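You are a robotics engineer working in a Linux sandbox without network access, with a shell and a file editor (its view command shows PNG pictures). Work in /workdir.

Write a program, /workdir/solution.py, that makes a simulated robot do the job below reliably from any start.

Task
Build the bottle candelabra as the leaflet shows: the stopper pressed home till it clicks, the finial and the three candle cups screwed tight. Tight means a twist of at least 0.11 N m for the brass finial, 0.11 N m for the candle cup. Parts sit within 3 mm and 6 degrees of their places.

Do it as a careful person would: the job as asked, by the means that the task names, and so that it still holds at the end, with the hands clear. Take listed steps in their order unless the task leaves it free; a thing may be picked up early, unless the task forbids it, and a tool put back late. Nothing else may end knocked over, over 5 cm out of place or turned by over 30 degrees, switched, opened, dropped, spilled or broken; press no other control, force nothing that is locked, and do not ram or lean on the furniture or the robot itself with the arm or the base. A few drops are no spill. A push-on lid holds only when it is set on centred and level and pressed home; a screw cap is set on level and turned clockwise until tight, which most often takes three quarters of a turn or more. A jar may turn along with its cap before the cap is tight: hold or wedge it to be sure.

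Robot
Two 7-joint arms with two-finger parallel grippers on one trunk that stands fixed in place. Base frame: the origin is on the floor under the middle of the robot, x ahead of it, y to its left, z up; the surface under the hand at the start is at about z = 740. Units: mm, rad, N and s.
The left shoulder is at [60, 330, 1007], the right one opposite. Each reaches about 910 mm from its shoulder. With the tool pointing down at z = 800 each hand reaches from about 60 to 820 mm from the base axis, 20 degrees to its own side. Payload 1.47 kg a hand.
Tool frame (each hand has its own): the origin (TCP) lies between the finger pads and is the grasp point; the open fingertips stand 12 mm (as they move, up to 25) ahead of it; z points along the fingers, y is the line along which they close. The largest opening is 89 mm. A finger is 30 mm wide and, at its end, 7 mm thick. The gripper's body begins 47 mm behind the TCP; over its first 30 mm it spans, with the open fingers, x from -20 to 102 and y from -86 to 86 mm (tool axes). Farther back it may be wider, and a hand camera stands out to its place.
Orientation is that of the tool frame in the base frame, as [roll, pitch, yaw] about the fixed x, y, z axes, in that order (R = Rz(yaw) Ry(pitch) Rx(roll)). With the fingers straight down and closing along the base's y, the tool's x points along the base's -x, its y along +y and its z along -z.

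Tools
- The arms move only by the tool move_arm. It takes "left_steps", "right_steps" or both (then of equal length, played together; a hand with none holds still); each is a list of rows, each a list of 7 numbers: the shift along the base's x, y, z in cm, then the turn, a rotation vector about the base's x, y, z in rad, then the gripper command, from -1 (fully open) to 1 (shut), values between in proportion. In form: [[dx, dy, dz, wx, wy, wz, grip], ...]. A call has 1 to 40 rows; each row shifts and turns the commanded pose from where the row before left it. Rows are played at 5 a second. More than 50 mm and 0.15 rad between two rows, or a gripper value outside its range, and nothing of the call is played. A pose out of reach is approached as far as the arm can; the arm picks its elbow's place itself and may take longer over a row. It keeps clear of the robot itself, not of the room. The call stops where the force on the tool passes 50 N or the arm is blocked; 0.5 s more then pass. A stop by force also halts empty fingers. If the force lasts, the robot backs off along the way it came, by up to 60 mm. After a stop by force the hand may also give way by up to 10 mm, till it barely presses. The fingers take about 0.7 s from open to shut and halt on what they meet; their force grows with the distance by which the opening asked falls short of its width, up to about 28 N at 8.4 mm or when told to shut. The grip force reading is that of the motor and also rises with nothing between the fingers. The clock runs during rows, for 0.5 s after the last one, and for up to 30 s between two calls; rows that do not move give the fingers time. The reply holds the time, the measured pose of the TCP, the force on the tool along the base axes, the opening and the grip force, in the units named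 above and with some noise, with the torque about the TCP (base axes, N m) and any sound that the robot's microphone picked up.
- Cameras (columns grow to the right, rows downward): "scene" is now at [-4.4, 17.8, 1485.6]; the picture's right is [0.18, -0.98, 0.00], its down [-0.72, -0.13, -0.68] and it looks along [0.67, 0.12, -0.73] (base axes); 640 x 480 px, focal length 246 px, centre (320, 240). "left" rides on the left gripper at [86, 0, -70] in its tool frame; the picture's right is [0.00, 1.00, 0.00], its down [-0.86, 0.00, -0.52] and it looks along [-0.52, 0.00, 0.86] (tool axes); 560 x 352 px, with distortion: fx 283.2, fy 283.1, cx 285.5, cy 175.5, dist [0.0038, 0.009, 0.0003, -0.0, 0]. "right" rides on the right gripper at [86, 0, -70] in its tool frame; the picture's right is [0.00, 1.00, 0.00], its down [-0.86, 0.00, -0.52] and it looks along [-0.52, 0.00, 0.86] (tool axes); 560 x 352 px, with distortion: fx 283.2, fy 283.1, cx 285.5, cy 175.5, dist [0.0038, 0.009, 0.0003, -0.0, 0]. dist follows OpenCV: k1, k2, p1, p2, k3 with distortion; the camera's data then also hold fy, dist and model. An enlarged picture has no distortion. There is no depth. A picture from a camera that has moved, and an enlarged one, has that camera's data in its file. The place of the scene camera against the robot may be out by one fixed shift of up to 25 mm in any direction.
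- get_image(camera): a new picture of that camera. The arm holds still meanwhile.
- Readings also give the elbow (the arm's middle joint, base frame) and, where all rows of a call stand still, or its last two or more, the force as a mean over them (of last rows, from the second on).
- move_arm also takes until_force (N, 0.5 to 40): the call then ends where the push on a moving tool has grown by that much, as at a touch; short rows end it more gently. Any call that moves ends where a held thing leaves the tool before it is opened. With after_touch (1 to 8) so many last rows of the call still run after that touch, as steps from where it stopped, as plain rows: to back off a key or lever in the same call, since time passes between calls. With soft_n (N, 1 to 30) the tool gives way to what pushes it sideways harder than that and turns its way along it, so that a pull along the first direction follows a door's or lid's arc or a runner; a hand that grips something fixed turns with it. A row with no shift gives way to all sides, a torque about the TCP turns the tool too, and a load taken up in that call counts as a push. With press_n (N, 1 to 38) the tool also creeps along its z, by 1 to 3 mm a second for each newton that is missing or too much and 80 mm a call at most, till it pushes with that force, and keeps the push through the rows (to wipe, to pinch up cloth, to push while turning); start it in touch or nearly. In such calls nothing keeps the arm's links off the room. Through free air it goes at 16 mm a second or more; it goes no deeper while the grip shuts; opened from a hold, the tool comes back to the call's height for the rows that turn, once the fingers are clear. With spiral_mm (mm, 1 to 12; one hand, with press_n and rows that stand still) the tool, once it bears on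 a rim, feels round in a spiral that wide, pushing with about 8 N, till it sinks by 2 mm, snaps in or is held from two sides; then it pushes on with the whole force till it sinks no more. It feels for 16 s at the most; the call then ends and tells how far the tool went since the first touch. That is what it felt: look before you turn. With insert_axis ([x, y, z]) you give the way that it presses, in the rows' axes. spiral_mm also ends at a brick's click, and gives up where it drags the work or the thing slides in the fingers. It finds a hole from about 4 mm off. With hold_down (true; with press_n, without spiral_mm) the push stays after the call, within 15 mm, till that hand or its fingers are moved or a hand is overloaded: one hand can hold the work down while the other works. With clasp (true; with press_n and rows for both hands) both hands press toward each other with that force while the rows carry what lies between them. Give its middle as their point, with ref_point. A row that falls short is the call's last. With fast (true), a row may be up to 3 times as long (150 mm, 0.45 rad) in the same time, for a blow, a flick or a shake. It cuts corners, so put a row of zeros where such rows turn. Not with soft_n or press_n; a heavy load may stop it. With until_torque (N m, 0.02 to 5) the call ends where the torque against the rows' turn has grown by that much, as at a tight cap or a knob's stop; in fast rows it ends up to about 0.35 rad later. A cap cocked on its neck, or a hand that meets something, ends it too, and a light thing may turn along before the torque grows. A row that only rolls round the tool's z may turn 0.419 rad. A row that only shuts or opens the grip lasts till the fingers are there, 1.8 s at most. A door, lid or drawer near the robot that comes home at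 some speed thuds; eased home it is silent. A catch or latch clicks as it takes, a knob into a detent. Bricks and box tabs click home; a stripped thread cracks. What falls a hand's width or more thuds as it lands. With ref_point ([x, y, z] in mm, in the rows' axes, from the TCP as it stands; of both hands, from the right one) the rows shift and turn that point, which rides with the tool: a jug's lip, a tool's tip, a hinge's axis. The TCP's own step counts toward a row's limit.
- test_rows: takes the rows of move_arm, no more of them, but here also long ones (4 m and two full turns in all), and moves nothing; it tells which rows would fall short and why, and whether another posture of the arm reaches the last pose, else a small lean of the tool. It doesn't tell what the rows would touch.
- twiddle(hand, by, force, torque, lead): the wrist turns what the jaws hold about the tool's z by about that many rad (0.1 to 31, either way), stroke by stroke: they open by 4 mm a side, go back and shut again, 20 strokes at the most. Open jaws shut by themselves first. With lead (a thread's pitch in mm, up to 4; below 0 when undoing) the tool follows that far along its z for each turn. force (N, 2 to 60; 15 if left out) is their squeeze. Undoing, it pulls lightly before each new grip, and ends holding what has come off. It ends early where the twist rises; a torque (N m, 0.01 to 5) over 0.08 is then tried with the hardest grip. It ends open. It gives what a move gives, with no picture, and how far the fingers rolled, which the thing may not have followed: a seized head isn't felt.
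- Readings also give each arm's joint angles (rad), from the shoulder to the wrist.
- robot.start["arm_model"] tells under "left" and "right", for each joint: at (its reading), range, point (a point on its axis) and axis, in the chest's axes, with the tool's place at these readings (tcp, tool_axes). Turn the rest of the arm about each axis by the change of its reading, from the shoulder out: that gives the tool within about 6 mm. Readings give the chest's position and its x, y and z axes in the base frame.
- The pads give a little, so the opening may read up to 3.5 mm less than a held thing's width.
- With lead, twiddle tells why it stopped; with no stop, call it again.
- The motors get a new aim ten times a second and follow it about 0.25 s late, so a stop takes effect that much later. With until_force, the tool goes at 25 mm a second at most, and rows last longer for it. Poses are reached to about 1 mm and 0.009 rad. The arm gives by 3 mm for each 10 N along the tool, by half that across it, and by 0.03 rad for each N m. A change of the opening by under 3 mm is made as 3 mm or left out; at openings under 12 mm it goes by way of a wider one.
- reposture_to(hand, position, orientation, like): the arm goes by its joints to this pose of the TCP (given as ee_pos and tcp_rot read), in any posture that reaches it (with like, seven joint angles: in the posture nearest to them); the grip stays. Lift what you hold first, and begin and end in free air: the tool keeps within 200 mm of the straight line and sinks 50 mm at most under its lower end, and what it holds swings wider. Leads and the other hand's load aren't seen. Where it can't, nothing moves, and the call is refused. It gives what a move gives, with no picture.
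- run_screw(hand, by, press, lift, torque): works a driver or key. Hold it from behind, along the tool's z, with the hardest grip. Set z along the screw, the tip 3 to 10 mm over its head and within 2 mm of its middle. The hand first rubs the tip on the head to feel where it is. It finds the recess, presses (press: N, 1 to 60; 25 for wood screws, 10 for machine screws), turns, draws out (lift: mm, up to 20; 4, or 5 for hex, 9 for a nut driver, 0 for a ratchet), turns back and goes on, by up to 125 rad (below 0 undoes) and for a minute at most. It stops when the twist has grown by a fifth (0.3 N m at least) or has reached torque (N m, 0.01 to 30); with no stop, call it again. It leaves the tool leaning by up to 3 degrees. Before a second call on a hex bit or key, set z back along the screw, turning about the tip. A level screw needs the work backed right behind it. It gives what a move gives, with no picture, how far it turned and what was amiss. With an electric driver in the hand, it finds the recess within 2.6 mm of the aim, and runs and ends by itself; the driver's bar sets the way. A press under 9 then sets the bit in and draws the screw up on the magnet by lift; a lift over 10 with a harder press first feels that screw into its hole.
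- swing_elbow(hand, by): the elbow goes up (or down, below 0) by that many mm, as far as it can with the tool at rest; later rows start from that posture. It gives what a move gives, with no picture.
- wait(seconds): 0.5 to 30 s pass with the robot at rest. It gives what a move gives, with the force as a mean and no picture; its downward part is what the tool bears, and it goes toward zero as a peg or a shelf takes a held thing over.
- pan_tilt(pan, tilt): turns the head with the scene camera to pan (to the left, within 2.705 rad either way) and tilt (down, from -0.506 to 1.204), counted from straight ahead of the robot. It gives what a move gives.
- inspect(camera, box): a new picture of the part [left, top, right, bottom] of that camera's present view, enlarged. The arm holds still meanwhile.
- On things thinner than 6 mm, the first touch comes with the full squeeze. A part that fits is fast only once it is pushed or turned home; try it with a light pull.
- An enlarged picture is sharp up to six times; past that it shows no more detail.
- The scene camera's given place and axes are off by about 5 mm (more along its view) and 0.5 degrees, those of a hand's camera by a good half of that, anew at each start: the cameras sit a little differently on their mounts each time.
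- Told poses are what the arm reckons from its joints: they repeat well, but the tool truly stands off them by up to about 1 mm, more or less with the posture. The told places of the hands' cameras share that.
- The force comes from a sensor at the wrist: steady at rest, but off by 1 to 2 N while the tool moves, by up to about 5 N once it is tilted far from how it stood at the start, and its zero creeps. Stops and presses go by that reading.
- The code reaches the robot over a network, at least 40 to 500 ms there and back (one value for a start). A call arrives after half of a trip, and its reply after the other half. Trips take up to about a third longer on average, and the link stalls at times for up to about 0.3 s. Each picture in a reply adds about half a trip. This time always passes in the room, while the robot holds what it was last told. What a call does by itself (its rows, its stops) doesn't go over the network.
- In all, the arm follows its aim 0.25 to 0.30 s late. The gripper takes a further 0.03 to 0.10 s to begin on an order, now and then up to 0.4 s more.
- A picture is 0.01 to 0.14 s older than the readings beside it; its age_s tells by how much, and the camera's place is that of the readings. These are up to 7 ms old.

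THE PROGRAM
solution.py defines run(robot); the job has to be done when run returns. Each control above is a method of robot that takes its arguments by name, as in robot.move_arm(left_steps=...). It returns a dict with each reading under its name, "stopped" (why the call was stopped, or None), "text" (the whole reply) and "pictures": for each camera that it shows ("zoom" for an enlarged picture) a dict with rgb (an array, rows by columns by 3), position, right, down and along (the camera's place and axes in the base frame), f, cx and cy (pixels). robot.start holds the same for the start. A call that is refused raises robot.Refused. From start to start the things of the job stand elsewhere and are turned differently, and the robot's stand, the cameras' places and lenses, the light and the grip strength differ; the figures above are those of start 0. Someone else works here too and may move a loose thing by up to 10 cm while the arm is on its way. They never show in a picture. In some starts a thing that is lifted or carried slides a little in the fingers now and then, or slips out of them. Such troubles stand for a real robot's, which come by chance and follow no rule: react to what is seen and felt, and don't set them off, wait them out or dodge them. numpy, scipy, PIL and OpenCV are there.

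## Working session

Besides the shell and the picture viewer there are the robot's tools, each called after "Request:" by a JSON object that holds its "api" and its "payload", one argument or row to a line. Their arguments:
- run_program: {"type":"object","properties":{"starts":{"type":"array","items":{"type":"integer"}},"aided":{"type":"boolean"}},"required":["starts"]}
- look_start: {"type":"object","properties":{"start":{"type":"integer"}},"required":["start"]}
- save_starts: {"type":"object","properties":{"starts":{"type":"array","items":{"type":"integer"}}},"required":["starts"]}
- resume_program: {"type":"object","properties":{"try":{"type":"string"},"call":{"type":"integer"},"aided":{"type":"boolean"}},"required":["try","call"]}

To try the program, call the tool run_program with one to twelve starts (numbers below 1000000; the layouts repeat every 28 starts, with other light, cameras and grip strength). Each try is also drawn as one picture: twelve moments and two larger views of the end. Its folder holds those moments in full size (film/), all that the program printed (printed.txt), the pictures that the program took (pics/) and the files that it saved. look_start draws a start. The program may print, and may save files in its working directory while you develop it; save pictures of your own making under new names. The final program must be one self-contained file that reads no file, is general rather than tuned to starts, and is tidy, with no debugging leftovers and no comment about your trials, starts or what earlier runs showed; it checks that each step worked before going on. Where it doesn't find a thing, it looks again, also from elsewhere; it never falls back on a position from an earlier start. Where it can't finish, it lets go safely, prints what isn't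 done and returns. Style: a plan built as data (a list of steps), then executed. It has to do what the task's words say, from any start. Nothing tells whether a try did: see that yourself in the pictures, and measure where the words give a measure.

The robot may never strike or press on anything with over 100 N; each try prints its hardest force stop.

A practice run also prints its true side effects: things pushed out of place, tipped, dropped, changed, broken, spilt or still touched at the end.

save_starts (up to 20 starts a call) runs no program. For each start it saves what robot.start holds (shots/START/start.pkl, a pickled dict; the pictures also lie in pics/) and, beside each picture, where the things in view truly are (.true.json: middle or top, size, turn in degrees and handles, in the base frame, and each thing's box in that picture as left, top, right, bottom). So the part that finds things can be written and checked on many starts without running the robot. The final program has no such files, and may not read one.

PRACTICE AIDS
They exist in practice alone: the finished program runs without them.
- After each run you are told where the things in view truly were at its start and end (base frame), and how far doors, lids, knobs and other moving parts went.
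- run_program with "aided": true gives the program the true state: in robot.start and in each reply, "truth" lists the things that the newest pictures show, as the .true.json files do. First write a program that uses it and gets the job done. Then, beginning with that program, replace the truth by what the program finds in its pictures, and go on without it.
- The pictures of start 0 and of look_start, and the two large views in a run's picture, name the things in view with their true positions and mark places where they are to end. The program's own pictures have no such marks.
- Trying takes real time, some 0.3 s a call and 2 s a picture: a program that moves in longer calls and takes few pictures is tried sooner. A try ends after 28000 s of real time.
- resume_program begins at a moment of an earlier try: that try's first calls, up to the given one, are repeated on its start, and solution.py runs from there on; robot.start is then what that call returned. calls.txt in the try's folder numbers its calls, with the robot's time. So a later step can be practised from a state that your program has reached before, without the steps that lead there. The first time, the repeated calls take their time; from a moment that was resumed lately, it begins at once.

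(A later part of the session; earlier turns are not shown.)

```bash
cd /workdir; grep -n "^==" runs/029_start8/log.txt | tail -8; awk '/^== 18/,0' runs/029_start8/log.txt | sed 's/ || E=.*//' | cut -c1-230 | head -120
```

```text
281:== 13 screw cup 1 tight (call 261, t 552)
342:== 14 start cup 2 on its thread (call 321, t 712)
380:== 15 screw cup 2 tight (call 358, t 773)
426:== 16 start cup 3 on its thread (call 403, t 914)
461:== 17 screw cup 3 tight (call 437, t 971)
509:== 18 square the bracket for the candles (call 484, t 1111)
516:== 19 stand candle 1 in its cup (call 490, t 1122)
539:== 20 stand candle 2 in its cup (call 511, t 1169)
== 18 square the bracket for the candles (call 484, t 1111)
#485 [1112] release_bottle l1 p=[681.5 68.6 813.5] e=[-0.2 -0.1 0.2] az=-0.7/-1 t=75.1 F=[0.6 0.3 -2.0] T=[0.05 -0.28 0.01] w=88.4  
#486 [1114] release_bottle l7 p=[556.1 69.8 848.8] e=[-0.6 -0.1 0.5] az=-0.8/-1 t=75.1 F=[1.0 0.1 -1.8] T=[0.07 -0.23 0.04] w=88.4  
#487 [1118] travel l13 p=[679.7 470.2 960.2] e=[-0.3 0.2 0.2] az=0.3/0 t=24.8 F=[0.8 0.1 -1.1] T=[0.01 0.03 0.00] w=88.4  
#488 [1120] reposture_to left p=[679.9 470.0 959.4] E=[190 368 1272] q=[-0.31 0.29 0.07 1.84 0.15 0.59 -0.35] None
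#489 [1122] travel r6 p=[632.5 36.1 1090.2] e=[0.3 -0.4 0.4] az=32.5/33 t=42.2 F=[3.1 1.1 1.1] T=[-0.20 0.40 0.06] w=88.8  
   L62 look_over BRACKET m=0.80 p=[684.6 67.1 921.0] d=[0.2 -2.8 0.2] lean=0.1 yaw=-1.0 tool=[-68.8 2.2 166.1] | true [685 68] z[920 958] yaw -91.0 tilt 0
== 19 stand candle 1 in its cup (call 490, t 1122)
#491 [1132] travel r16 p=[720.1 -86.2 861.5] e=[0.3 -0.2 -0.2] az=65.4/66 t=42.2 F=[2.2 0.9 1.4] T=[-0.23 0.27 0.14] w=42.4  
   L63 pick_up CANDLE m=0.96 p=[725.3 -81.8 749.1] d=[3.5 -0.8 0.7] lean=0.2 yaw=0.1 tool=[-71.0 3.8 87.3] | true [725 -80] z[749 819] yaw 0.0 tilt 0
#493 [1134] settle r1 p=[723.2 -86.6 862.7] e=[0.0 0.0 0.2] az=65.4/66 t=42.2 F=[2.3 0.7 1.2] T=[-0.19 0.29 0.16] w=42.4  
#494 [1137] descend r11 p=[724.0 -87.7 812.5] e=[0.8 -1.1 0.0] az=66.0/66 t=42.0 F=[2.3 0.8 1.2] T=[-0.20 0.29 0.15] w=42.4  
   L64 pick_up CANDLE m=0.99 p=[725.7 -81.8 748.9] d=[0.4 0.1 -0.1] lean=0.1 yaw=0.1 tool=[-38.0 -1.1 51.3] | true [725 -80] z[749 819] yaw 0.0 tilt 0
#496 [1138] pick_up r1 p=[723.7 -87.5 812.5] e=[0.5 -0.9 0.0] az=65.9/66 t=42.0 F=[2.1 0.9 1.3] T=[-0.19 0.31 0.16] w=18.8  
#497 [1144] travel r19 p=[724.7 45.7 1059.5] e=[0.8 -0.6 -0.5] az=29.9/30 t=42.0 F=[3.5 1.4 0.9] T=[-0.22 0.44 0.03] w=18.8   | true [729 50] z[996 1066] yaw -36.0 tilt 0
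   L65 line_up CANDLE m=0.95 p=[730.4 48.3 995.5] d=[0.7 -0.7 -0.4] lean=0.4 yaw=-35.9 tool=[-38.2 0.2 51.8] | true [729 50] z[996 1066] yaw -36.0 tilt 0
   L66 line_up CUP m=0.95 p=[756.6 65.8 950.9] d=[-0.0 -0.0 -0.1] lean=0.4 yaw=-1.0 tool=[-44.7 -2.3 105.9] | true [757 67] z[951 984] yaw -4.0 tilt 0
#500 [1147] line_up r2 p=[751.5 62.5 1060.3] e=[0.3 -0.6 -0.0] az=29.8/30 t=41.7 F=[3.4 1.3 1.2] T=[-0.23 0.46 0.03] w=18.8   | true [756 66] z[996 1067] yaw -36.0 tilt 0
#501 [1148] settle r1 p=[751.6 62.5 1051.6] e=[0.4 -0.6 -0.2] az=29.8/30 t=41.7 F=[3.5 1.5 1.1] T=[-0.25 0.46 0.04] w=18.8   | true [756 66] z[988 1058] yaw -36.0 tilt 0
#502 [1149] settle r1 p=[751.7 62.5 1051.5] e=[0.5 -0.6 -0.3] az=29.4/30 t=41.9 F=[3.5 1.4 1.0] T=[-0.23 0.46 0.05] w=18.8   | true [756 67] z[988 1058] yaw -37.0 tilt 0
#503 [1150] settle r1 p=[750.8 63.6 1051.9] e=[-0.4 0.5 0.1] az=29.8/30 t=42.2 F=[3.6 1.4 0.9] T=[-0.23 0.46 0.04] w=18.8   | true [756 67] z[988 1058] yaw -36.0 tilt 0
#504 [1151] settle r1 p=[751.4 63.5 1051.8] e=[0.2 0.4 -0.0] az=29.9/30 t=41.9 F=[3.6 1.2 0.7] T=[-0.20 0.45 0.06] w=18.8   | true [756 67] z[988 1058] yaw -36.0 tilt 0
#505 [1155] descend r16 p=[751.5 63.0 1028.2] e=[0.3 -0.1 -0.3] az=29.2/30 t=41.8 F=[3.7 1.5 1.2] T=[-0.21 0.37 0.03] w=18.8   | true [756 67] z[964 1035] yaw -37.0 tilt 0
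#506 [1156] set_on r1 p=[751.4 63.0 1028.2] e=[0.2 -0.1 -0.3] az=29.2/30 t=41.8 F=[3.4 1.4 1.0] T=[-0.22 0.44 0.04] w=42.4  
   L67 set_on CANDLE m=0.49 FAIL p=[756.7 65.4 967.6] d=[-0.2 -0.4 3.5] lean=0.4 yaw=-36.6 tool=[-36.0 0.3 49.0] | true [756 67] z[964 1034] yaw -37.0 tilt 0
   MISHAP the candle does not sit on its place
#508 [1163] travel r16 p=[679.4 -399.9 960.4] e=[-0.6 0.1 0.4] az=-0.2/0 t=25.1 F=[2.8 1.0 0.4] T=[-0.17 0.36 -0.08] w=42.4  
#509 [1164] reposture_to right p=[679.7 -399.4 960.0] E=[182 -347 1278] q=[-0.15 0.25 0.04 1.91 0.07 0.55 -0.17] None
#510 [1169] travel r15 p=[725.5 11.6 1101.1] e=[0.2 -0.7 -0.0] az=60.0/60 t=41.8 F=[2.6 1.0 1.3] T=[-0.24 0.32 0.15] w=88.8  
   L68 look_over CANDLE m=0.77 p=[758.1 60.7 963.1] d=[1.5 -5.1 -1.5] lean=0.7 yaw=-1.0 tool=[-48.1 3.3 142.2] | true [757 62] z[964 1034] yaw -43.0 tilt 0
== 20 stand candle 2 in its cup (call 511, t 1169)
#512 [1175] travel r13 p=[679.7 -400.8 959.6] e=[-0.3 -0.8 -0.4] az=0.2/0 t=24.9 F=[2.7 1.1 0.6] T=[-0.16 0.36 -0.07] w=88.8  
#513 [1176] reposture_to right p=[680.2 -399.4 960.1] E=[182 -347 1278] q=[-0.15 0.25 0.03 1.91 0.08 0.55 -0.18] None
#514 [1176] look_round l1 p=[679.8 469.8 959.7] e=[-0.1 -0.2 0.3] az=0.3/0 t=24.9 F=[0.7 -0.2 -1.2] T=[0.04 0.01 0.02] w=88.4  
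#515 [1180] reposture_to left p=[485.1 230.0 1029.5] E=[-45 370 1283] q=[0.33 -0.56 -0.08 2.67 -0.58 0.37 0.72] None
#518 [1183] reposture_to left p=[679.8 468.7 960.1] E=[190 366 1273] q=[-0.29 0.29 0.05 1.85 0.15 0.58 -0.35] None
#519 [1184] look_round r1 p=[680.3 -399.8 959.9] e=[0.1 -0.4 -0.2] az=0.1/0 t=25.0 F=[2.6 1.1 0.5] T=[-0.17 0.35 -0.09] w=88.8  
#520 [1186] reposture_to right p=[484.5 -129.7 1029.5] E=[-38 -291 1285] q=[-0.10 -0.50 0.59 2.55 -0.20 0.36 0.69] None
#523 [1189] reposture_to right p=[679.5 -401.6 959.0] E=[182 -349 1278] q=[-0.17 0.25 0.05 1.91 0.08 0.55 -0.18] None
   SURVEY (S8) cpu 14
      CANDLE m=0.95 p=[722.0 -146.7 748.3] lean=1 yaw=-0 | true [725 -145] z[749 819] yaw 0.0 tilt 0
      CANDLE m=0.89 p=[721.5 -211.2 748.4] lean=0 yaw=-0 | true [725 -210] z[749 819] yaw 0.0 tilt 0
#524 [1206] travel r10 p=[717.4 -143.7 862.6] e=[0.4 1.4 1.0] az=-14.3/-15 t=42.0 F=[3.3 1.1 0.4] T=[-0.14 0.35 -0.20] w=42.8  
#525 [1207] swing_elbow right p=[717.5 -143.4 862.7] E=[233 -217 1221] q=[0.69 0.60 -0.45 1.81 -0.79 0.23 1.37] None
   L69 pick_up CANDLE m=0.99 p=[725.1 -146.4 749.1] d=[3.1 0.3 0.9] lean=0.4 yaw=-0.0 tool=[-69.9 0.9 89.8] | true [725 -145] z[749 819] yaw 0.0 tilt 0
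#527 [1208] settle r1 p=[719.7 -144.7 861.7] e=[-0.4 0.2 -0.8] az=-14.3/-15 t=41.9 F=[3.3 1.0 0.1] T=[-0.13 0.34 -0.17] w=42.8  
#528 [1209] settle r1 p=[720.8 -145.1 863.0] e=[0.7 -0.2 0.5] az=-14.8/-15 t=42.0 F=[3.2 0.9 0.1] T=[-0.13 0.32 -0.17] w=42.8  
#529 [1210] settle r1 p=[719.5 -145.5 862.6] e=[-0.6 -0.6 0.1] az=-14.4/-15 t=41.9 F=[3.2 1.0 0.4] T=[-0.13 0.35 -0.17] w=42.8  
#530 [1211] settle r1 p=[720.6 -144.2 863.0] e=[0.5 0.7 0.5] az=-14.3/-15 t=42.0 F=[3.4 1.0 -0.1] T=[-0.13 0.30 -0.18] w=42.8  
#531 [1214] descend r11 p=[719.9 -144.9 812.1] e=[-0.2 0.0 -0.4] az=-14.8/-15 t=41.9 F=[3.3 0.8 0.5] T=[-0.10 0.36 -0.15] w=42.8  
   L70 pick_up CANDLE m=0.98 p=[725.3 -146.5 749.0] d=[0.2 -0.0 -0.1] lean=0.2 yaw=-0.0 tool=[-37.9 0.1 50.7] | true [725 -145] z[749 819] yaw 0.0 tilt 0
#533 [1216] pick_up r1 p=[719.8 -144.9 812.1] e=[-0.3 0.0 -0.4] az=-14.8/-15 t=41.9 F=[3.2 0.9 0.5] T=[-0.11 0.35 -0.16] w=18.8  
#534 [1222] travel r22 p=[619.4 106.3 1058.9] e=[-0.4 -0.5 -0.6] az=37.7/38 t=42.1 F=[3.2 1.3 1.3] T=[-0.24 0.42 0.08] w=18.8   | true [624 111] z[996 1066] yaw 53.0 tilt 1
   L71 line_up CANDLE m=0.97 p=[624.2 110.0 995.3] d=[0.3 -0.2 -0.5] lean=0.2 yaw=52.5 tool=[-38.1 0.3 51.3] | true [624 111] z[996 1066] yaw 53.0 tilt 1
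   L72 line_up CUP m=0.25 FAIL p=[657.1 131.8 951.1] d=[7.3 1.7 0.1] lean=1.6 yaw=-1.0 tool=[-38.6 3.4 110.4] | true [656 135] z[951 984] yaw 52.0 tilt 0
#537 [1227] travel r3 p=[633.2 96.5 1058.6] e=[0.1 -0.3 -0.9] az=37.7/38 t=42.1 F=[3.3 1.2 1.0] T=[-0.22 0.41 0.08] w=18.8   | true [637 101] z[996 1066] yaw 53.0 tilt 0
   L73 line_up CANDLE m=0.95 p=[637.9 100.5 995.3] d=[0.1 0.1 -0.3] lean=0.4 yaw=52.5 tool=[-37.9 0.0 51.1] | true [637 101] z[996 1066] yaw 53.0 tilt 0
   L74 line_up CUP m=0.28 FAIL p=[654.4 135.6 951.1] d=[4.7 5.5 0.1] lean=0.5 yaw=-1.0 tool=[-41.9 -17.4 107.2] | true [656 135] z[951 984] yaw 52.0 tilt 0
#540 [1232] travel r3 p=[612.6 121.7 1059.2] e=[-0.8 -0.3 -0.3] az=37.7/38 t=42.1 F=[3.2 1.2 0.9] T=[-0.20 0.41 0.10] w=18.8   | true [617 126] z[996 1066] yaw 53.0 tilt 0
   L75 line_up CANDLE m=0.96 p=[617.1 125.7 995.3] d=[-0.1 0.1 -0.9] lean=0.4 yaw=52.5 tool=[-38.4 -0.1 51.4] | true [617 126] z[996 1066] yaw 53.0 tilt 0
   L76 line_up CUP m=0.43 FAIL p=[656.6 134.8 951.3] d=[6.9 4.7 0.3] lean=2.7 yaw=-1.3 tool=[-40.5 17.1 108.7] | true [656 135] z[951 984] yaw 52.0 tilt 0
#543 [1238] travel r3 p=[619.7 106.7 1059.3] e=[-0.1 -0.1 -0.2] az=37.7/38 t=42.1 F=[3.5 0.9 0.9] T=[-0.18 0.44 0.13] w=18.8   | true [624 111] z[996 1066] yaw 52.0 tilt 0
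   L77 line_up CANDLE m=0.99 p=[624.6 110.5 995.6] d=[0.3 -0.1 -0.6] lean=0.2 yaw=52.5 tool=[-38.2 0.3 51.4] | true [624 111] z[996 1066] yaw 52.0 tilt 0
   L78 line_up CUP m=0.91 p=[656.7 134.1 951.3] d=[7.0 4.0 0.3] lean=0.6 yaw=-0.8 tool=[-38.3 1.5 111.0] | true [656 135] z[951 984] yaw 52.0 tilt 0
#546 [1242] line_up r2 p=[650.6 130.1 1059.7] e=[-0.5 -0.2 -0.7] az=37.7/38 t=42.1 F=[3.2 0.9 1.4] T=[-0.20 0.44 0.10] w=18.8   | true [654 135] z[997 1067] yaw 52.0 tilt 0
#547 [1243] settle r1 p=[650.7 130.2 1051.4] e=[-0.4 -0.1 -0.5] az=37.7/38 t=42.1 F=[3.4 0.8 1.1] T=[-0.18 0.44 0.13] w=18.8   | true [655 135] z[988 1059] yaw 52.0 tilt 0
#548 [1244] settle r1 p=[650.7 130.4 1051.7] e=[-0.4 0.1 -0.2] az=37.8/38 t=41.8 F=[3.5 1.2 0.9] T=[-0.21 0.44 0.10] w=18.8   | true [655 135] z[989 1059] yaw 52.0 tilt 0
#549 [1245] settle r1 p=[651.8 130.4 1051.9] e=[0.7 0.1 -0.0] az=37.8/38 t=41.8 F=[3.2 0.7 1.0] T=[-0.15 0.41 0.13] w=18.8   | true [656 135] z[989 1059] yaw 52.0 tilt 0
#550 [1246] settle r1 p=[650.7 130.2 1052.6] e=[-0.4 -0.1 0.7] az=37.8/38 t=41.8 F=[3.2 1.1 0.9] T=[-0.20 0.41 0.09] w=18.8   | true [655 135] z[990 1060] yaw 52.0 tilt 0
#551 [1250] descend r17 p=[651.2 130.3 1027.8] e=[0.1 0.0 -0.8] az=37.7/38 t=41.6 F=[3.3 0.8 1.1] T=[-0.17 0.42 0.13] w=18.8   | true [655 135] z[965 1035] yaw 52.0 tilt 1
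#552 [1251] set_on r1 p=[651.3 130.5 1028.0] e=[0.2 0.2 -0.6] az=37.9/38 t=41.8 F=[3.3 0.9 1.3] T=[-0.20 0.43 0.12] w=42.4  
   L79 set_on CANDLE m=0.80 p=[656.5 134.8 963.9] d=[0.8 0.9 -0.2] lean=0.8 yaw=52.5 tool=[-37.7 0.2 52.3] | true [655 135] z[964 1034] yaw 52.0 tilt 0
   MISHAP the candle does not sit on its place
#554 [1258] travel r18 p=[680.1 -400.4 959.3] e=[0.1 -0.4 -0.7] az=0.3/0 t=24.9 F=[2.9 0.6 0.3] T=[-0.10 0.39 -0.04] w=42.4  
#555 [1259] reposture_to right p=[679.9 -399.6 959.5] E=[183 -347 1278] q=[-0.16 0.25 0.04 1.91 0.08 0.55 -0.18] None
#556 [1264] travel r17 p=[626.2 72.2 1101.1] e=[-0.3 -0.4 -0.0] az=68.4/68 t=42.2 F=[2.4 0.5 1.2] T=[-0.18 0.30 0.18] w=88.8  
   L80 look_over CANDLE m=0.26 FAIL p=[647.0 130.0 964.9] d=[-2.7 -0.1 0.3] lean=0.1 yaw=-1.1 tool=[-45.9 -1.8 142.2] | true [642 159] z[955 1028] yaw 53.0 tilt 7
#558 [1270] travel r15 p=[680.1 -400.7 959.9] e=[0.1 -0.7 -0.1] az=0.3/0 t=25.1 F=[3.0 0.4 0.4] T=[-0.08 0.39 -0.04] w=88.8  
#559 [1271] reposture_to right p=[680.0 -400.6 960.1] E=[182 -347 1278] q=[-0.15 0.25 0.03 1.91 0.10 0.55 -0.20] None
#560 [1272] look_round l1 p=[680.2 469.3 960.5] e=[0.4 0.6 0.4] az=0.1/0 t=24.9 F=[0.7 0.0 -1.2] T=[0.02 0.01 0.01] w=88.4  
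#561 [1275] reposture_to left p=[485.5 230.5 1030.2] E=[-44 370 1283] q=[0.33 -0.56 -0.08 2.66 -0.58 0.38 0.71] None
#564 [1279] reposture_to left p=[680.4 470.0 960.3] E=[190 366 1272] q=[-0.29 0.29 0.06 1.84 0.15 0.59 -0.35] None
#565 [1280] look_round r1 p=[680.0 -400.0 959.8] e=[0.0 0.6 -0.3] az=-0.1/0 t=25.2 F=[2.9 0.5 0.4] T=[-0.10 0.38 -0.04] w=88.8  
#566 [1282] reposture_to right p=[483.9 -130.1 1029.9] E=[-39 -290 1285] q=[-0.10 -0.50 0.60 2.55 -0.21 0.36 0.70] None
#569 [1285] reposture_to right p=[679.7 -399.5 960.8] E=[181 -349 1278] q=[-0.18 0.25 0.06 1.91 0.08 0.55 -0.19] None
#570 [1310] travel r7 p=[630.1 -470.2 824.9] e=[0.6 -0.1 -0.3] az=-11.1/-11 t=41.8 F=[3.8 1.0 0.3] T=[-0.12 0.41 -0.18] w=88.8  
   L81 look_over CANDLE m=0.41 FAIL p=[710.7 -515.5 752.7] d=[41.4 -65.9 -3.9] lean=86.4 yaw=110.3 tool=[17.4 28.9 112.4] | true [725 -210] z[749 819] yaw 0.0 tilt 0
#572 [1314] travel r7 p=[680.1 -400.8 958.7] e=[0.1 -0.8 -1.3] az=-0.3/0 t=24.8 F=[2.9 0.6 0.2] T=[-0.09 0.37 -0.05] w=88.8  
#573 [1315] reposture_to right p=[680.1 -399.6 959.7] E=[183 -345 1277] q=[-0.11 0.25 -0.01 1.90 0.11 0.56 -0.20] None
#574 [1316] look_round l1 p=[679.9 469.4 960.5] e=[-0.5 -0.6 0.2] az=0.1/0 t=25.0 F=[0.9 0.3 -1.2] T=[-0.01 0.04 0.00] w=88.4  
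#575 [1319] reposture_to left p=[620.1 359.7 1030.5] E=[75 420 1290] q=[1.16 -0.33 -1.20 2.30 0.60 0.24 -1.11] None
#578 [1322] reposture_to left p=[679.9 469.4 960.2] E=[189 367 1273] q=[-0.30 0.29 0.07 1.85 0.16 0.58 -0.36] None
#579 [1323] look_round r1 p=[680.1 -400.0 959.8] e=[0.0 -0.4 0.1] az=0.1/0 t=24.7 F=[3.2 0.7 0.2] T=[-0.10 0.40 -0.06] w=88.8  
#580 [1325] reposture_to right p=[620.2 -240.2 1030.3] E=[87 -340 1303] q=[0.73 -0.11 -0.52 2.29 0.98 0.16 -1.16] None
#583 [1328] reposture_to right p=[680.5 -400.3 959.6] E=[183 -347 1278] q=[-0.15 0.25 0.03 1.91 0.08 0.55 -0.19] None
#584 [1356] look_round l1 p=[679.8 469.2 960.1] e=[-0.1 -0.2 -0.1] az=0.2/-0 t=25.0 F=[1.2 0.2 -1.4] T=[0.00 0.06 0.00] w=88.4  
#585 [1358] reposture_to left p=[380.1 259.3 999.7] E=[-137 471 1181] q=[0.56 -1.12 -0.28 2.99 -0.82 0.68 0.84] None
#588 [1362] reposture_to left p=[680.3 470.1 959.9] E=[191 366 1272] q=[-0.29 0.29 0.05 1.84 0.16 0.59 -0.36] None
#589 [1363] look_round r1 p=[680.3 -399.7 959.9] e=[-0.2 0.6 0.3] az=0.2/0 t=25.2 F=[3.1 0.6 0.2] T=[-0.10 0.40 -0.05] w=88.8  
#590 [1365] reposture_to right p=[379.4 -159.8 999.4] E=[-90 -422 1247] q=[0.57 -0.81 0.07 2.85 -0.69 0.59 1.11] None
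#593 [1369] reposture_to right p=[680.5 -400.0 960.6] E=[183 -348 1277] q=[-0.17 0.25 0.05 1.90 0.08 0.56 -0.18] None
#594 [1378] travel r8 p=[498.6 -448.5 885.5] e=[-0.7 -0.6 0.3] az=-15.1/-15 t=42.1 F=[3.8 1.2 0.2] T=[-0.14 0.38 -0.21] w=88.8  
   L82 look_over CANDLE m=0.01 FAIL p=[558.0 -464.1 748.7] d=[-1.2 -0.1 0.0] lean=2.3 yaw=-0.1 tool=[-46.2 -0.3 142.7] | true [725 -210] z[749 819] yaw 0.0 tilt 0
   SURVEY (S20) cpu 72
      CANDLE m=0.97 p=[722.1 -211.8 748.4] lean=0 yaw=0 | true [725 -210] z[749 819] yaw 0.0 tilt 0
#596 [1398] travel r16 p=[718.1 -215.0 861.7] e=[-0.2 0.3 -0.1] az=40.1/40 t=42.2 F=[3.9 0.9 1.0] T=[-0.17 0.47 0.17] w=43.2  
#597 [1400] swing_elbow right p=[718.2 -214.7 862.2] E=[258 -376 1225] q=[-0.37 0.60 0.59 1.89 0.71 0.17 -1.33] None
   L83 pick_up CANDLE m=0.95 p=[725.0 -211.7 748.9] d=[2.8 0.2 0.5] lean=0.4 yaw=0.0 tool=[-70.9 2.2 88.6] | true [725 -210] z[749 819] yaw 0.0 tilt 0
#599 [1402] settle r1 p=[720.5 -215.7 860.8] e=[-0.6 -0.7 -1.5] az=40.1/40 t=41.9 F=[3.8 1.0 1.0] T=[-0.18 0.45 0.14] w=43.2  
#600 [1403] settle r1 p=[721.4 -214.5 862.9] e=[0.3 0.5 0.6] az=40.0/40 t=42.2 F=[4.0 0.7 1.3] T=[-0.16 0.49 0.19] w=43.2  
#601 [1404] settle r1 p=[720.6 -215.7 861.9] e=[-0.5 -0.7 -0.4] az=40.0/40 t=41.8 F=[3.9 1.0 1.0] T=[-0.16 0.46 0.16] w=43.2  
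#602 [1405] settle r1 p=[721.5 -214.5 862.1] e=[0.4 0.5 -0.2] az=40.0/40 t=42.2 F=[4.0 1.2 1.2] T=[-0.22 0.50 0.14] w=43.2  
#603 [1408] descend r10 p=[721.0 -215.0 812.9] e=[-0.1 0.0 0.6] az=40.6/40 t=41.9 F=[3.7 0.8 1.2] T=[-0.17 0.45 0.16] w=43.2  
   L84 pick_up CANDLE m=0.99 p=[725.4 -211.6 749.1] d=[0.4 0.1 0.2] lean=0.1 yaw=0.0 tool=[-38.4 -0.2 51.2] | true [725 -210] z[749 819] yaw 0.0 tilt 0
#605 [1409] pick_up r1 p=[721.1 -214.9 812.5] e=[-0.0 0.1 0.2] az=40.6/40 t=41.9 F=[3.9 0.9 1.3] T=[-0.20 0.48 0.16] w=18.8  
#606 [1414] travel r18 p=[619.9 107.0 1059.6] e=[-0.4 0.1 -0.2] az=38.4/38 t=41.7 F=[3.8 1.2 0.8] T=[-0.21 0.46 0.12] w=18.8   | true [623 111] z[996 1066] yaw -2.0 tilt 1
   L85 line_up CANDLE m=0.93 p=[623.8 110.1 995.2] d=[0.0 -0.4 -1.0] lean=0.4 yaw=-2.2 tool=[-39.1 0.2 51.4] | true [623 111] z[996 1066] yaw -2.0 tilt 0
   L86 line_up CUP m=0.49 FAIL p=[652.6 132.1 951.1] d=[2.8 2.0 0.1] lean=0.7 yaw=-1.1 tool=[-41.5 0.9 108.4] | true [652 133] z[951 984] yaw 56.0 tilt 0
#609 [1418] travel r3 p=[633.1 96.7 1059.9] e=[-0.4 -0.3 0.1] az=38.4/38 t=41.7 F=[3.7 1.1 1.1] T=[-0.22 0.47 0.12] w=18.8   | true [636 101] z[996 1066] yaw -2.0 tilt 0
   L87 line_up CANDLE m=0.93 p=[636.7 100.5 995.8] d=[-0.3 0.3 -0.7] lean=0.9 yaw=-2.2 tool=[-38.8 -0.6 51.3] | true [636 101] z[996 1066] yaw -2.0 tilt 0
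```

View /workdir/runs/029_start8/film.png

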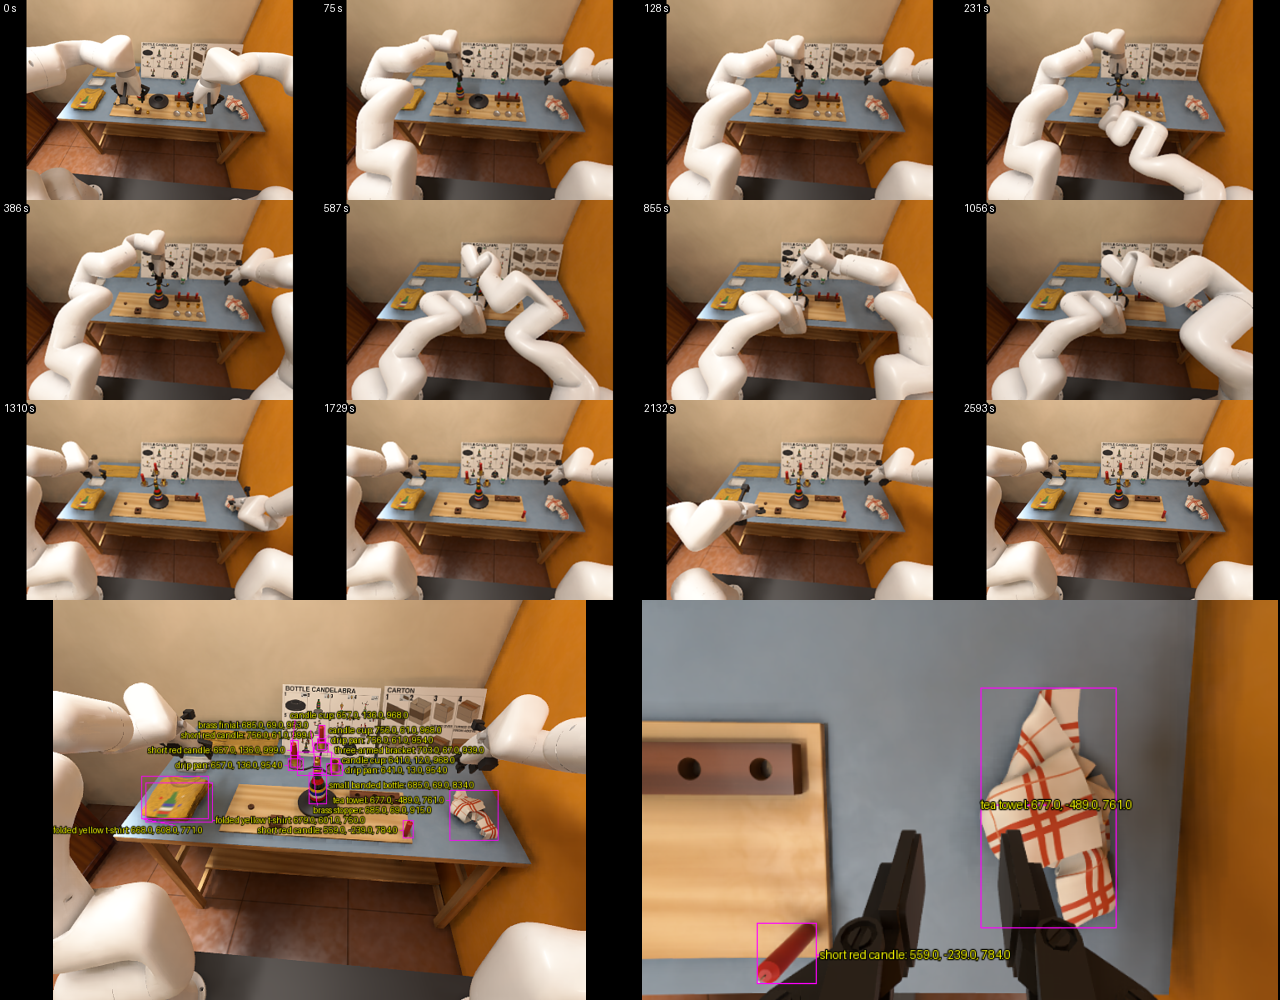

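```bash
cd /workdir && cat dev/vis.py | head -70; for s in 2 5 6 8; do echo == $s; grep -E "L[0-9]+ (set_on|look_over)" runs/029_start$s/log.txt | head -24 | cut -c1-120; done
```

```text
import sys,pickle,glob,os,numpy as np,cv2
from PIL import Image,ImageDraw
np.set_printoptions(precision=2,suppress=True,linewidth=200)
def build(parts=None):
    fs=sorted(glob.glob('/workdir/src/*.py'))
    return ''.join(open(f).read() for f in fs if parts is None or int(os.path.basename(f)[:2])<parts)
exec(compile(build(),'src','exec'),globals())
def load(path):
    d=pickle.load(open(path+'.pkl','rb')); d['rgb']=np.array(Image.open(path+'.png').convert('RGB')); return d
def draw(view,bodies,fixed=(),S=1,crop=None,reach=2):
    I=Image.fromarray(view.rgb.astype(np.uint8)).resize((int(view.rgb.shape[1]*S),int(view.rgb.shape[0]*S)),Image.BICUBIC); D=ImageDraw.Draw(I); allp=[]
    for b in bodies:
        own,n=view.lines(b,[o for o in (*bodies,*fixed) if o is not b])
        if not len(own): continue
        px=view.project(b.p+own@b.R.T); off,cl=view.edge_offsets(px,n,reach); allp.append(px)
        for p,o,c in zip((px+.5)*S-.5,off,cl):
            D.rectangle([p[0]-.3,p[1]-.3,p[0]+.3,p[1]+.3],fill=(0,255,255) if abs(o)<1 and c>.4 else (255,0,255))
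    if crop and allp:
        a=np.concatenate(allp)*S; c=(a.min(0)+a.max(0))/2; I=I.crop((int(c[0]-crop[0]/2),int(c[1]-crop[1]/2),int(c[0]+crop[0]/2),int(c[1]+crop[1]/2)))
    return I
def sheet(ims,cols,out):
    w=max(i.width for i in ims); h=max(i.height for i in ims)
    M=Image.new('RGB',(w*cols,h*((len(ims)+cols-1)//cols)))
    for k,i in enumerate(ims): M.paste(i,(w*(k%cols),h*(k//cols)))
    M.save(out)

from scipy.spatial.transform import Rotation as Rot
NAMES={'bottle':'BOTTLE','stopper':'STOPPER','bracket':'BRACKET','finial':'FINIAL','drip pan':'PAN','cup':'CUP','red candle':'CANDLE','foot':'FOOT'}
def true_bodies(d,name):
    out=[]
    for x in d.get('truth') or []:
        if name in x['name']:
            sh=globals()[NAMES[name]]; c=np.array(x['centre']); z=x['foot_top_z'][0]; R=np.eye(3)
            if name=='bracket': a=x['yaw']+90; c=c-18*heading(a); R=turn(UP,a); z+=1
            b=Body(sh,np.array([c[0],c[1],z]),R); b.tilt=x.get('tilt'); out.append(b)
    return out
def tcp(d,h):
    s=d['state']; return np.array(s[h+'_ee_pos']),Rot.from_euler('xyz',s[h+'_tcp_rot']).as_matrix(),s[h+'_width']
COL=dict(FOOT=IRON,BRACKET=IRON,STOPPER=BRASS,FINIAL=BRASS,CUP=BRASS,CANDLE=((-15,.5,.1),(14,1,1)),PAN=((-180,0,.3),(180,.7,1)),BOTTLE=((-180,.3,0),(180,1,1)))
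NOMOUNT=(np.zeros(3),np.eye(3))
NOMINAL=(np.array([86.,0,-70]),np.array([[0,1,0],[-.856,0,-.517],[-.517,0,.856]])/np.array([[1],[np.hypot(.856,.517)],[np.hypot(.856,.517)]]))
def hview(d,h,cam=NOMINAL,fingers=True):
    p,R,w=tcp(d,h); return View(d,p+R@cam[0],cam[1]@R.T,finger_blocks(p,R,w) if fingers else ())
def calib(d,h,cam=NOMINAL):
    p,R,w=tcp(d,h); v=hview(d,h,cam,False); b=best_fit(v,Body(fingertips(w),p,R),(3,3,.3,.3),start=5)
    return ((v.eye-b.p)@b.R,v.axes@b.R),b.match

def undump(t): return t and Body(globals()[t[0]],*t[1:])
NAME={globals()[k]:k for k in 'FOOT BOTTLE STOPPER BRACKET FINIAL PAN CUP CANDLE STUD'.split()}
def lview(run,k):
    d=load(f'/workdir/runs/{run}/L/{k}'); p,R=d['frame']; c=d['camera']
    return d,View(d,p+R@c[0],c[1]@R.T,finger_blocks(p,R,d['width']))
def show(run,ks,out='/tmp/m.png',cols=3,S=1):
    ims=[]
    for k in ks:
        r,k=k if isinstance(k,tuple) else (run,k)
        d,v=lview(r,k); I=draw(v,[undump(d['fit'])],[undump(o) for o in d['others']],S=S) if 'fit' in d else draw(v,[],S=S)
        ImageDraw.Draw(I).text((4,4),f"{r} {k} {d.get('who','')} {d['fit'][3]:.2f}" if 'fit' in d else f'{r} {k}',fill=(255,255,0)); ims.append(I)
    sheet(ims,cols,out)
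def bench():
    b=Bench.__new__(Bench); b.loose,b.homes,b.built,b.anchors,b.steadier=[],[],[],{},None; return b
== 2
   L1 look_over PAN m=0.92 p=[575.0 -220.8 748.6] d=[-0.7 1.0 0.1] lean=0.3 yaw=0.0 tool=[-9.5 -0.8 103.1] | true [575 -
   L6 set_on BOTTLE m=0.80 p=[684.3 71.0 758.9] d=[0.3 0.2 -0.2] lean=0.1 yaw=-12.3 tool=[1.1 -0.5 155.8] | true [685 70
   L11 set_on STOPPER m=0.93 p=[684.2 71.0 888.2] d=[-0.1 -0.0 -0.4] lean=0.2 yaw=6.3 tool=[0.1 0.0 49.5] | true [685 71
   L17 set_on BRACKET m=0.88 p=[685.0 70.9 920.5] d=[-0.3 -0.0 -0.0] lean=0.5 yaw=-0.1 tool=[34.1 -0.4 22.7] | true [685
   L23 set_on FINIAL m=0.88 p=[685.1 70.2 942.2] d=[0.2 -0.1 0.3] lean=0.1 yaw=-119.2 tool=[0.3 -0.2 29.7] | true [685 7
   L25 look_over BRACKET m=0.82 p=[684.1 68.7 919.9] d=[-1.1 -2.2 -0.9] lean=0.0 yaw=-0.4 tool=[-67.0 2.3 168.3] | true 
   L30 set_on PAN m=0.98 p=[757.4 69.6 948.5] d=[-0.1 0.3 -0.1] lean=0.0 yaw=-12.4 tool=[-15.8 -0.0 23.1] | true [757 69
   L35 set_on PAN m=0.97 p=[649.0 131.6 948.8] d=[-0.1 -0.0 0.0] lean=0.0 yaw=33.4 tool=[-17.0 -0.1 25.1] | true [649 13
   L40 set_on PAN m=0.99 p=[648.2 6.9 948.6] d=[0.0 -0.0 -0.2] lean=0.0 yaw=18.1 tool=[-16.9 -0.0 25.3] | true [648 7] z
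   L46 set_on CUP m=0.97 p=[757.1 68.5 954.9] d=[-0.1 -0.1 0.3] lean=0.2 yaw=-63.8 tool=[-25.0 0.3 35.4] | true [757 68]
   L53 set_on CUP m=0.93 p=[650.4 131.1 955.4] d=[-0.4 0.6 0.1] lean=0.1 yaw=-19.5 tool=[-24.7 -0.2 35.4] | true [650 13
   L60 set_on CUP m=0.94 p=[648.1 6.4 954.9] d=[-0.3 0.4 0.4] lean=0.1 yaw=-36.0 tool=[-23.8 -0.2 34.4] | true [648 7] z
   L62 look_over BRACKET m=0.80 p=[685.3 67.6 920.5] d=[1.1 -1.2 -0.3] lean=0.0 yaw=-1.0 tool=[-66.9 1.6 167.8] | true [
   L67 set_on CANDLE m=0.83 p=[757.1 67.4 963.7] d=[0.2 0.1 -0.7] lean=0.2 yaw=-35.5 tool=[-38.6 0.2 52.0] | true [757 6
   L72 set_on CANDLE m=0.85 p=[650.5 132.0 963.6] d=[0.1 -0.2 -0.2] lean=0.1 yaw=52.8 tool=[-39.2 0.3 51.5] | true [650 
   L77 set_on CANDLE m=0.87 p=[647.9 7.0 963.7] d=[0.3 0.2 -0.3] lean=0.2 yaw=19.8 tool=[-39.2 0.0 50.9] | true [647 7] 
   L78 look_over CANDLE m=0.94 p=[756.8 66.9 963.9] d=[-0.5 0.7 -0.7] lean=0.3 yaw=-1.0 tool=[-45.4 -0.7 143.6] | true [
   L79 look_over CANDLE m=0.92 p=[649.9 131.5 964.2] d=[-0.6 1.0 -0.4] lean=0.2 yaw=-1.0 tool=[-45.2 -0.8 143.9] | true 
   L80 look_over CANDLE m=0.89 p=[647.0 6.2 965.2] d=[-1.1 0.3 0.6] lean=0.2 yaw=-1.0 tool=[-44.4 -1.4 141.8] | true [64
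== 5
   L1 look_over PAN m=0.96 p=[575.1 -220.6 749.2] d=[0.4 -1.7 0.6] lean=0.3 yaw=0.2 tool=[-11.2 2.4 104.7] | true [575 -
   L6 set_on BOTTLE m=0.73 p=[685.2 69.8 758.6] d=[0.5 -0.1 -0.4] lean=0.2 yaw=-12.0 tool=[0.5 -0.9 157.6] | true [685 6
   L11 set_on STOPPER m=0.90 p=[685.0 69.9 887.8] d=[0.0 -0.1 -1.2] lean=0.0 yaw=21.1 tool=[-0.9 0.2 51.4] | true [685 7
   L17 set_on BRACKET m=0.88 p=[684.9 70.6 920.1] d=[0.1 0.0 -0.7] lean=0.1 yaw=0.2 tool=[33.1 0.1 23.9] | true [686 70]
   L23 set_on FINIAL m=0.85 p=[685.3 69.3 941.6] d=[-0.5 -0.1 0.4] lean=0.3 yaw=-120.4 tool=[-0.0 0.0 29.3] | true [686 
   L25 look_over BRACKET m=0.78 p=[685.9 69.6 919.2] d=[0.9 -1.0 -1.6] lean=0.0 yaw=-0.3 tool=[-67.1 0.7 168.7] | true [
   L30 set_on PAN m=0.99 p=[757.6 69.6 948.8] d=[-0.1 -0.0 -0.0] lean=0.2 yaw=-12.6 tool=[-15.8 -0.2 24.9] | true [758 6
   L35 set_on PAN m=0.99 p=[650.6 132.3 949.0] d=[-0.2 -0.1 -0.0] lean=0.0 yaw=2.7 tool=[-17.1 0.3 25.3] | true [650 132
   L40 set_on PAN m=0.99 p=[649.2 6.8 948.8] d=[-0.1 0.1 -0.0] lean=0.0 yaw=18.7 tool=[-16.7 0.1 24.2] | true [649 7] z[
   L46 set_on CUP m=0.97 p=[758.1 70.9 954.7] d=[1.4 0.5 -0.7] lean=0.2 yaw=-34.0 tool=[-25.3 -0.4 36.9] | true [758 71]
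   L53 set_on CUP m=0.97 p=[649.2 132.6 955.0] d=[-1.2 1.5 -1.0] lean=0.1 yaw=-19.5 tool=[-26.4 -2.3 35.3] | true [649 1
   L60 set_on CUP m=0.95 p=[648.5 7.2 954.9] d=[-0.3 -0.1 -0.1] lean=0.1 yaw=-36.8 tool=[-25.7 0.3 35.7] | true [648 7] 
   L62 look_over BRACKET m=0.79 p=[686.4 70.7 920.3] d=[0.5 1.1 -0.5] lean=0.0 yaw=117.6 tool=[-66.9 0.3 168.8] | true [
   L64 look_over BRACKET m=0.83 p=[685.6 69.7 918.0] d=[-0.8 -1.0 -2.8] lean=0.1 yaw=1.8 tool=[-70.4 1.0 167.7] | true [
   L66 look_over BRACKET m=0.85 p=[685.1 70.5 917.8] d=[-0.5 0.8 -3.0] lean=0.1 yaw=0.7 tool=[-69.4 -0.1 169.1] | true [
   L71 set_on CANDLE m=0.93 p=[756.5 70.7 964.2] d=[-0.2 -0.2 -1.1] lean=0.0 yaw=-36.1 tool=[-40.4 0.3 51.9] | true [756
   L76 set_on CANDLE m=0.92 p=[648.5 131.9 964.0] d=[-0.1 0.4 -0.3] lean=0.1 yaw=52.3 tool=[-39.1 -0.5 50.4] | true [648
   L81 set_on CANDLE m=0.89 p=[649.3 7.4 964.2] d=[0.1 -0.4 -1.5] lean=0.0 yaw=19.1 tool=[-39.3 0.2 52.4] | true [649 8]
   L82 look_over CANDLE m=0.93 p=[755.8 70.6 964.6] d=[-1.2 -0.7 0.0] lean=0.1 yaw=0.7 tool=[-46.4 -0.6 142.5] | true [7
   L83 look_over CANDLE m=0.93 p=[647.9 131.7 964.7] d=[-0.4 -0.7 0.1] lean=0.2 yaw=0.7 tool=[-46.6 -0.0 142.4] | true [
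   L84 look_over CANDLE m=0.94 p=[648.5 7.5 965.2] d=[-1.3 -0.2 0.6] lean=0.0 yaw=0.7 tool=[-46.0 -0.6 142.2] | true [64
== 6
   L1 look_over PAN m=0.90 p=[576.0 -221.7 750.1] d=[-2.1 0.1 1.6] lean=0.8 yaw=0.1 tool=[-10.8 -2.7 101.4] | true [575 
   L6 set_on BOTTLE m=0.71 p=[684.6 71.0 758.4] d=[0.2 -0.3 0.1] lean=0.2 yaw=-12.7 tool=[-0.0 -0.0 156.7] | true [685 7
   L11 set_on STOPPER m=0.89 p=[684.3 70.9 887.7] d=[0.1 -0.0 -1.6] lean=0.1 yaw=6.1 tool=[-0.3 -0.0 50.4] | true [685 7
   L17 set_on BRACKET m=0.89 p=[684.6 71.0 920.0] d=[-0.3 -0.2 -0.4] lean=0.0 yaw=-0.0 tool=[33.3 0.2 23.6] | true [685 
   L23 set_on FINIAL m=0.78 p=[684.3 70.0 941.2] d=[-1.0 -0.4 0.1] lean=0.2 yaw=-44.5 tool=[-0.4 -0.2 27.6] | true [685 
   L25 look_over BRACKET m=0.78 p=[685.6 70.1 919.2] d=[1.0 -0.9 -1.6] lean=0.0 yaw=-0.5 tool=[-67.0 0.3 169.7] | true [
   L30 set_on PAN m=0.99 p=[757.6 69.0 951.1] d=[-0.4 -0.1 -0.2] lean=0.1 yaw=-12.0 tool=[-16.1 -0.1 23.2] | true [758 6
   L35 set_on PAN m=0.98 p=[650.3 132.7 950.9] d=[0.0 -0.4 0.1] lean=0.0 yaw=18.4 tool=[-15.7 0.1 24.4] | true [650 132]
   L40 set_on PAN m=0.97 p=[648.8 7.4 950.3] d=[0.1 -0.1 -0.2] lean=0.0 yaw=17.8 tool=[-15.2 -0.1 22.7] | true [649 7] z
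   L46 set_on CUP m=0.97 p=[757.4 69.4 958.2] d=[0.7 -0.4 -0.8] lean=0.2 yaw=-63.8 tool=[-24.6 0.3 35.5] | true [758 68]
   L53 set_on CUP m=0.99 p=[649.5 134.4 957.3] d=[-0.4 -0.4 -0.2] lean=0.2 yaw=-19.4 tool=[-23.7 0.3 35.4] | true [650 1
   L60 set_on CUP m=0.98 p=[647.5 9.4 956.4] d=[-0.7 0.3 -0.6] lean=0.2 yaw=-35.8 tool=[-23.9 -0.1 35.1] | true [648 9] 
   L62 look_over BRACKET m=0.80 p=[685.2 71.5 921.2] d=[-0.4 1.3 0.4] lean=0.1 yaw=-1.2 tool=[-66.7 -0.7 166.9] | true [
   L67 set_on CANDLE m=0.94 p=[756.4 69.5 966.8] d=[-0.2 -0.0 -0.3] lean=0.6 yaw=-35.4 tool=[-39.7 0.0 52.0] | true [756
   L72 set_on CANDLE m=0.93 p=[649.9 134.3 966.0] d=[0.1 -0.1 -0.8] lean=0.5 yaw=52.7 tool=[-39.7 0.2 51.5] | true [650 
   L77 set_on CANDLE m=0.88 p=[647.0 10.0 965.9] d=[-0.1 -0.1 -1.9] lean=0.4 yaw=20.4 tool=[-39.3 0.2 52.3] | true [647 
   L78 look_over CANDLE m=0.93 p=[755.9 69.2 966.6] d=[-1.3 -0.8 2.0] lean=0.1 yaw=-1.2 tool=[-44.9 0.3 140.9] | true [7
   L79 look_over CANDLE m=0.92 p=[649.9 133.6 966.5] d=[-0.6 -0.9 1.9] lean=0.2 yaw=-1.2 tool=[-45.1 -0.1 140.6] | true 
   L80 look_over CANDLE m=0.96 p=[646.6 10.1 967.0] d=[-1.4 0.3 2.4] lean=0.2 yaw=-1.2 tool=[-44.8 -0.3 140.2] | true [6
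== 8
   L1 look_over PAN m=0.93 p=[574.7 -221.7 748.6] d=[1.3 -0.0 0.1] lean=0.1 yaw=0.2 tool=[-9.8 -0.1 104.1] | true [575 -
   L6 set_on BOTTLE m=0.78 p=[685.5 70.9 758.0] d=[0.7 -0.2 -1.0] lean=0.1 yaw=-11.8 tool=[-0.5 0.1 157.0] | true [686 7
   L11 set_on STOPPER m=0.93 p=[685.9 70.6 887.5] d=[-0.1 -0.1 -0.4] lean=0.1 yaw=6.1 tool=[-0.9 0.1 50.7] | true [686 7
   L17 set_on BRACKET m=0.86 p=[684.8 71.4 919.9] d=[0.1 -0.0 -0.6] lean=0.1 yaw=0.3 tool=[33.5 0.0 23.8] | true [686 71
   L23 set_on FINIAL m=0.82 p=[685.3 70.0 941.5] d=[-0.5 -0.0 0.4] lean=0.2 yaw=-119.4 tool=[1.0 -0.1 28.6] | true [686 
   L25 look_over BRACKET m=0.85 p=[684.4 69.9 919.1] d=[-0.4 -1.5 -1.7] lean=0.0 yaw=-0.4 tool=[-67.7 1.6 168.7] | true 
   L30 set_on PAN m=0.98 p=[757.5 68.3 949.1] d=[0.0 -0.1 -0.1] lean=0.0 yaw=-12.5 tool=[-16.9 0.0 25.4] | true [757 69]
   L35 set_on PAN m=0.97 p=[649.6 131.4 949.1] d=[0.2 -0.4 0.4] lean=0.0 yaw=18.9 tool=[-14.9 -0.6 24.0] | true [649 132
   L40 set_on PAN m=0.99 p=[648.1 6.5 948.8] d=[-0.0 0.1 -0.0] lean=0.0 yaw=18.2 tool=[-16.4 -0.0 25.1] | true [648 8] z
   L46 set_on CUP m=0.97 p=[757.4 68.3 955.2] d=[0.4 0.2 -1.0] lean=0.1 yaw=-63.8 tool=[-25.0 -0.2 36.1] | true [757 69]
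   L53 set_on CUP m=0.95 p=[650.3 131.6 955.4] d=[-0.5 1.0 -0.2] lean=0.2 yaw=-19.0 tool=[-25.1 -1.5 35.5] | true [650 1
   L60 set_on CUP m=1.00 p=[648.0 6.0 955.1] d=[0.2 0.2 0.4] lean=0.1 yaw=-36.4 tool=[-24.2 -0.2 35.5] | true [648 7] z[
   L62 look_over BRACKET m=0.80 p=[684.6 67.1 921.0] d=[0.2 -2.8 0.2] lean=0.1 yaw=-1.0 tool=[-68.8 2.2 166.1] | true [6
   L67 set_on CANDLE m=0.49 FAIL p=[756.7 65.4 967.6] d=[-0.2 -0.4 3.5] lean=0.4 yaw=-36.6 tool=[-36.0 0.3 49.0] | true 
   L68 look_over CANDLE m=0.77 p=[758.1 60.7 963.1] d=[1.5 -5.1 -1.5] lean=0.7 yaw=-1.0 tool=[-48.1 3.3 142.2] | true [7
   L79 set_on CANDLE m=0.80 p=[656.5 134.8 963.9] d=[0.8 0.9 -0.2] lean=0.8 yaw=52.5 tool=[-37.7 0.2 52.3] | true [655 1
   L80 look_over CANDLE m=0.26 FAIL p=[647.0 130.0 964.9] d=[-2.7 -0.1 0.3] lean=0.1 yaw=-1.1 tool=[-45.9 -1.8 142.2] | 
   L81 look_over CANDLE m=0.41 FAIL p=[710.7 -515.5 752.7] d=[41.4 -65.9 -3.9] lean=86.4 yaw=110.3 tool=[17.4 28.9 112.4
   L82 look_over CANDLE m=0.01 FAIL p=[558.0 -464.1 748.7] d=[-1.2 -0.1 0.0] lean=2.3 yaw=-0.1 tool=[-46.2 -0.3 142.7] |
   L101 look_over CANDLE m=0.31 FAIL p=[647.9 132.1 961.3] d=[-1.8 2.0 -3.3] lean=0.1 yaw=-1.0 tool=[-48.9 -1.8 143.9] |
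   L102 look_over CANDLE m=0.96 p=[559.8 -240.9 748.1] d=[1.4 -0.8 -0.2] lean=0.2 yaw=0.0 tool=[-45.0 -0.2 143.6] | true
   L103 look_over CANDLE m=0.46 FAIL p=[759.7 -84.8 745.3] d=[13.3 -1.1 -6.8] lean=83.9 yaw=92.0 tool=[-142.0 40.4 247.4
   L104 look_over CANDLE m=0.06 FAIL p=[722.9 138.3 767.4] d=[-4.6 -80.4 12.3] lean=91.8 yaw=-92.8 tool=[-122.6 41.7 235
   L105 look_over CANDLE m=0.27 FAIL p=[713.1 -513.7 747.6] d=[46.7 -69.8 -7.4] lean=82.0 yaw=117.4 tool=[18.8 32.7 119.
```

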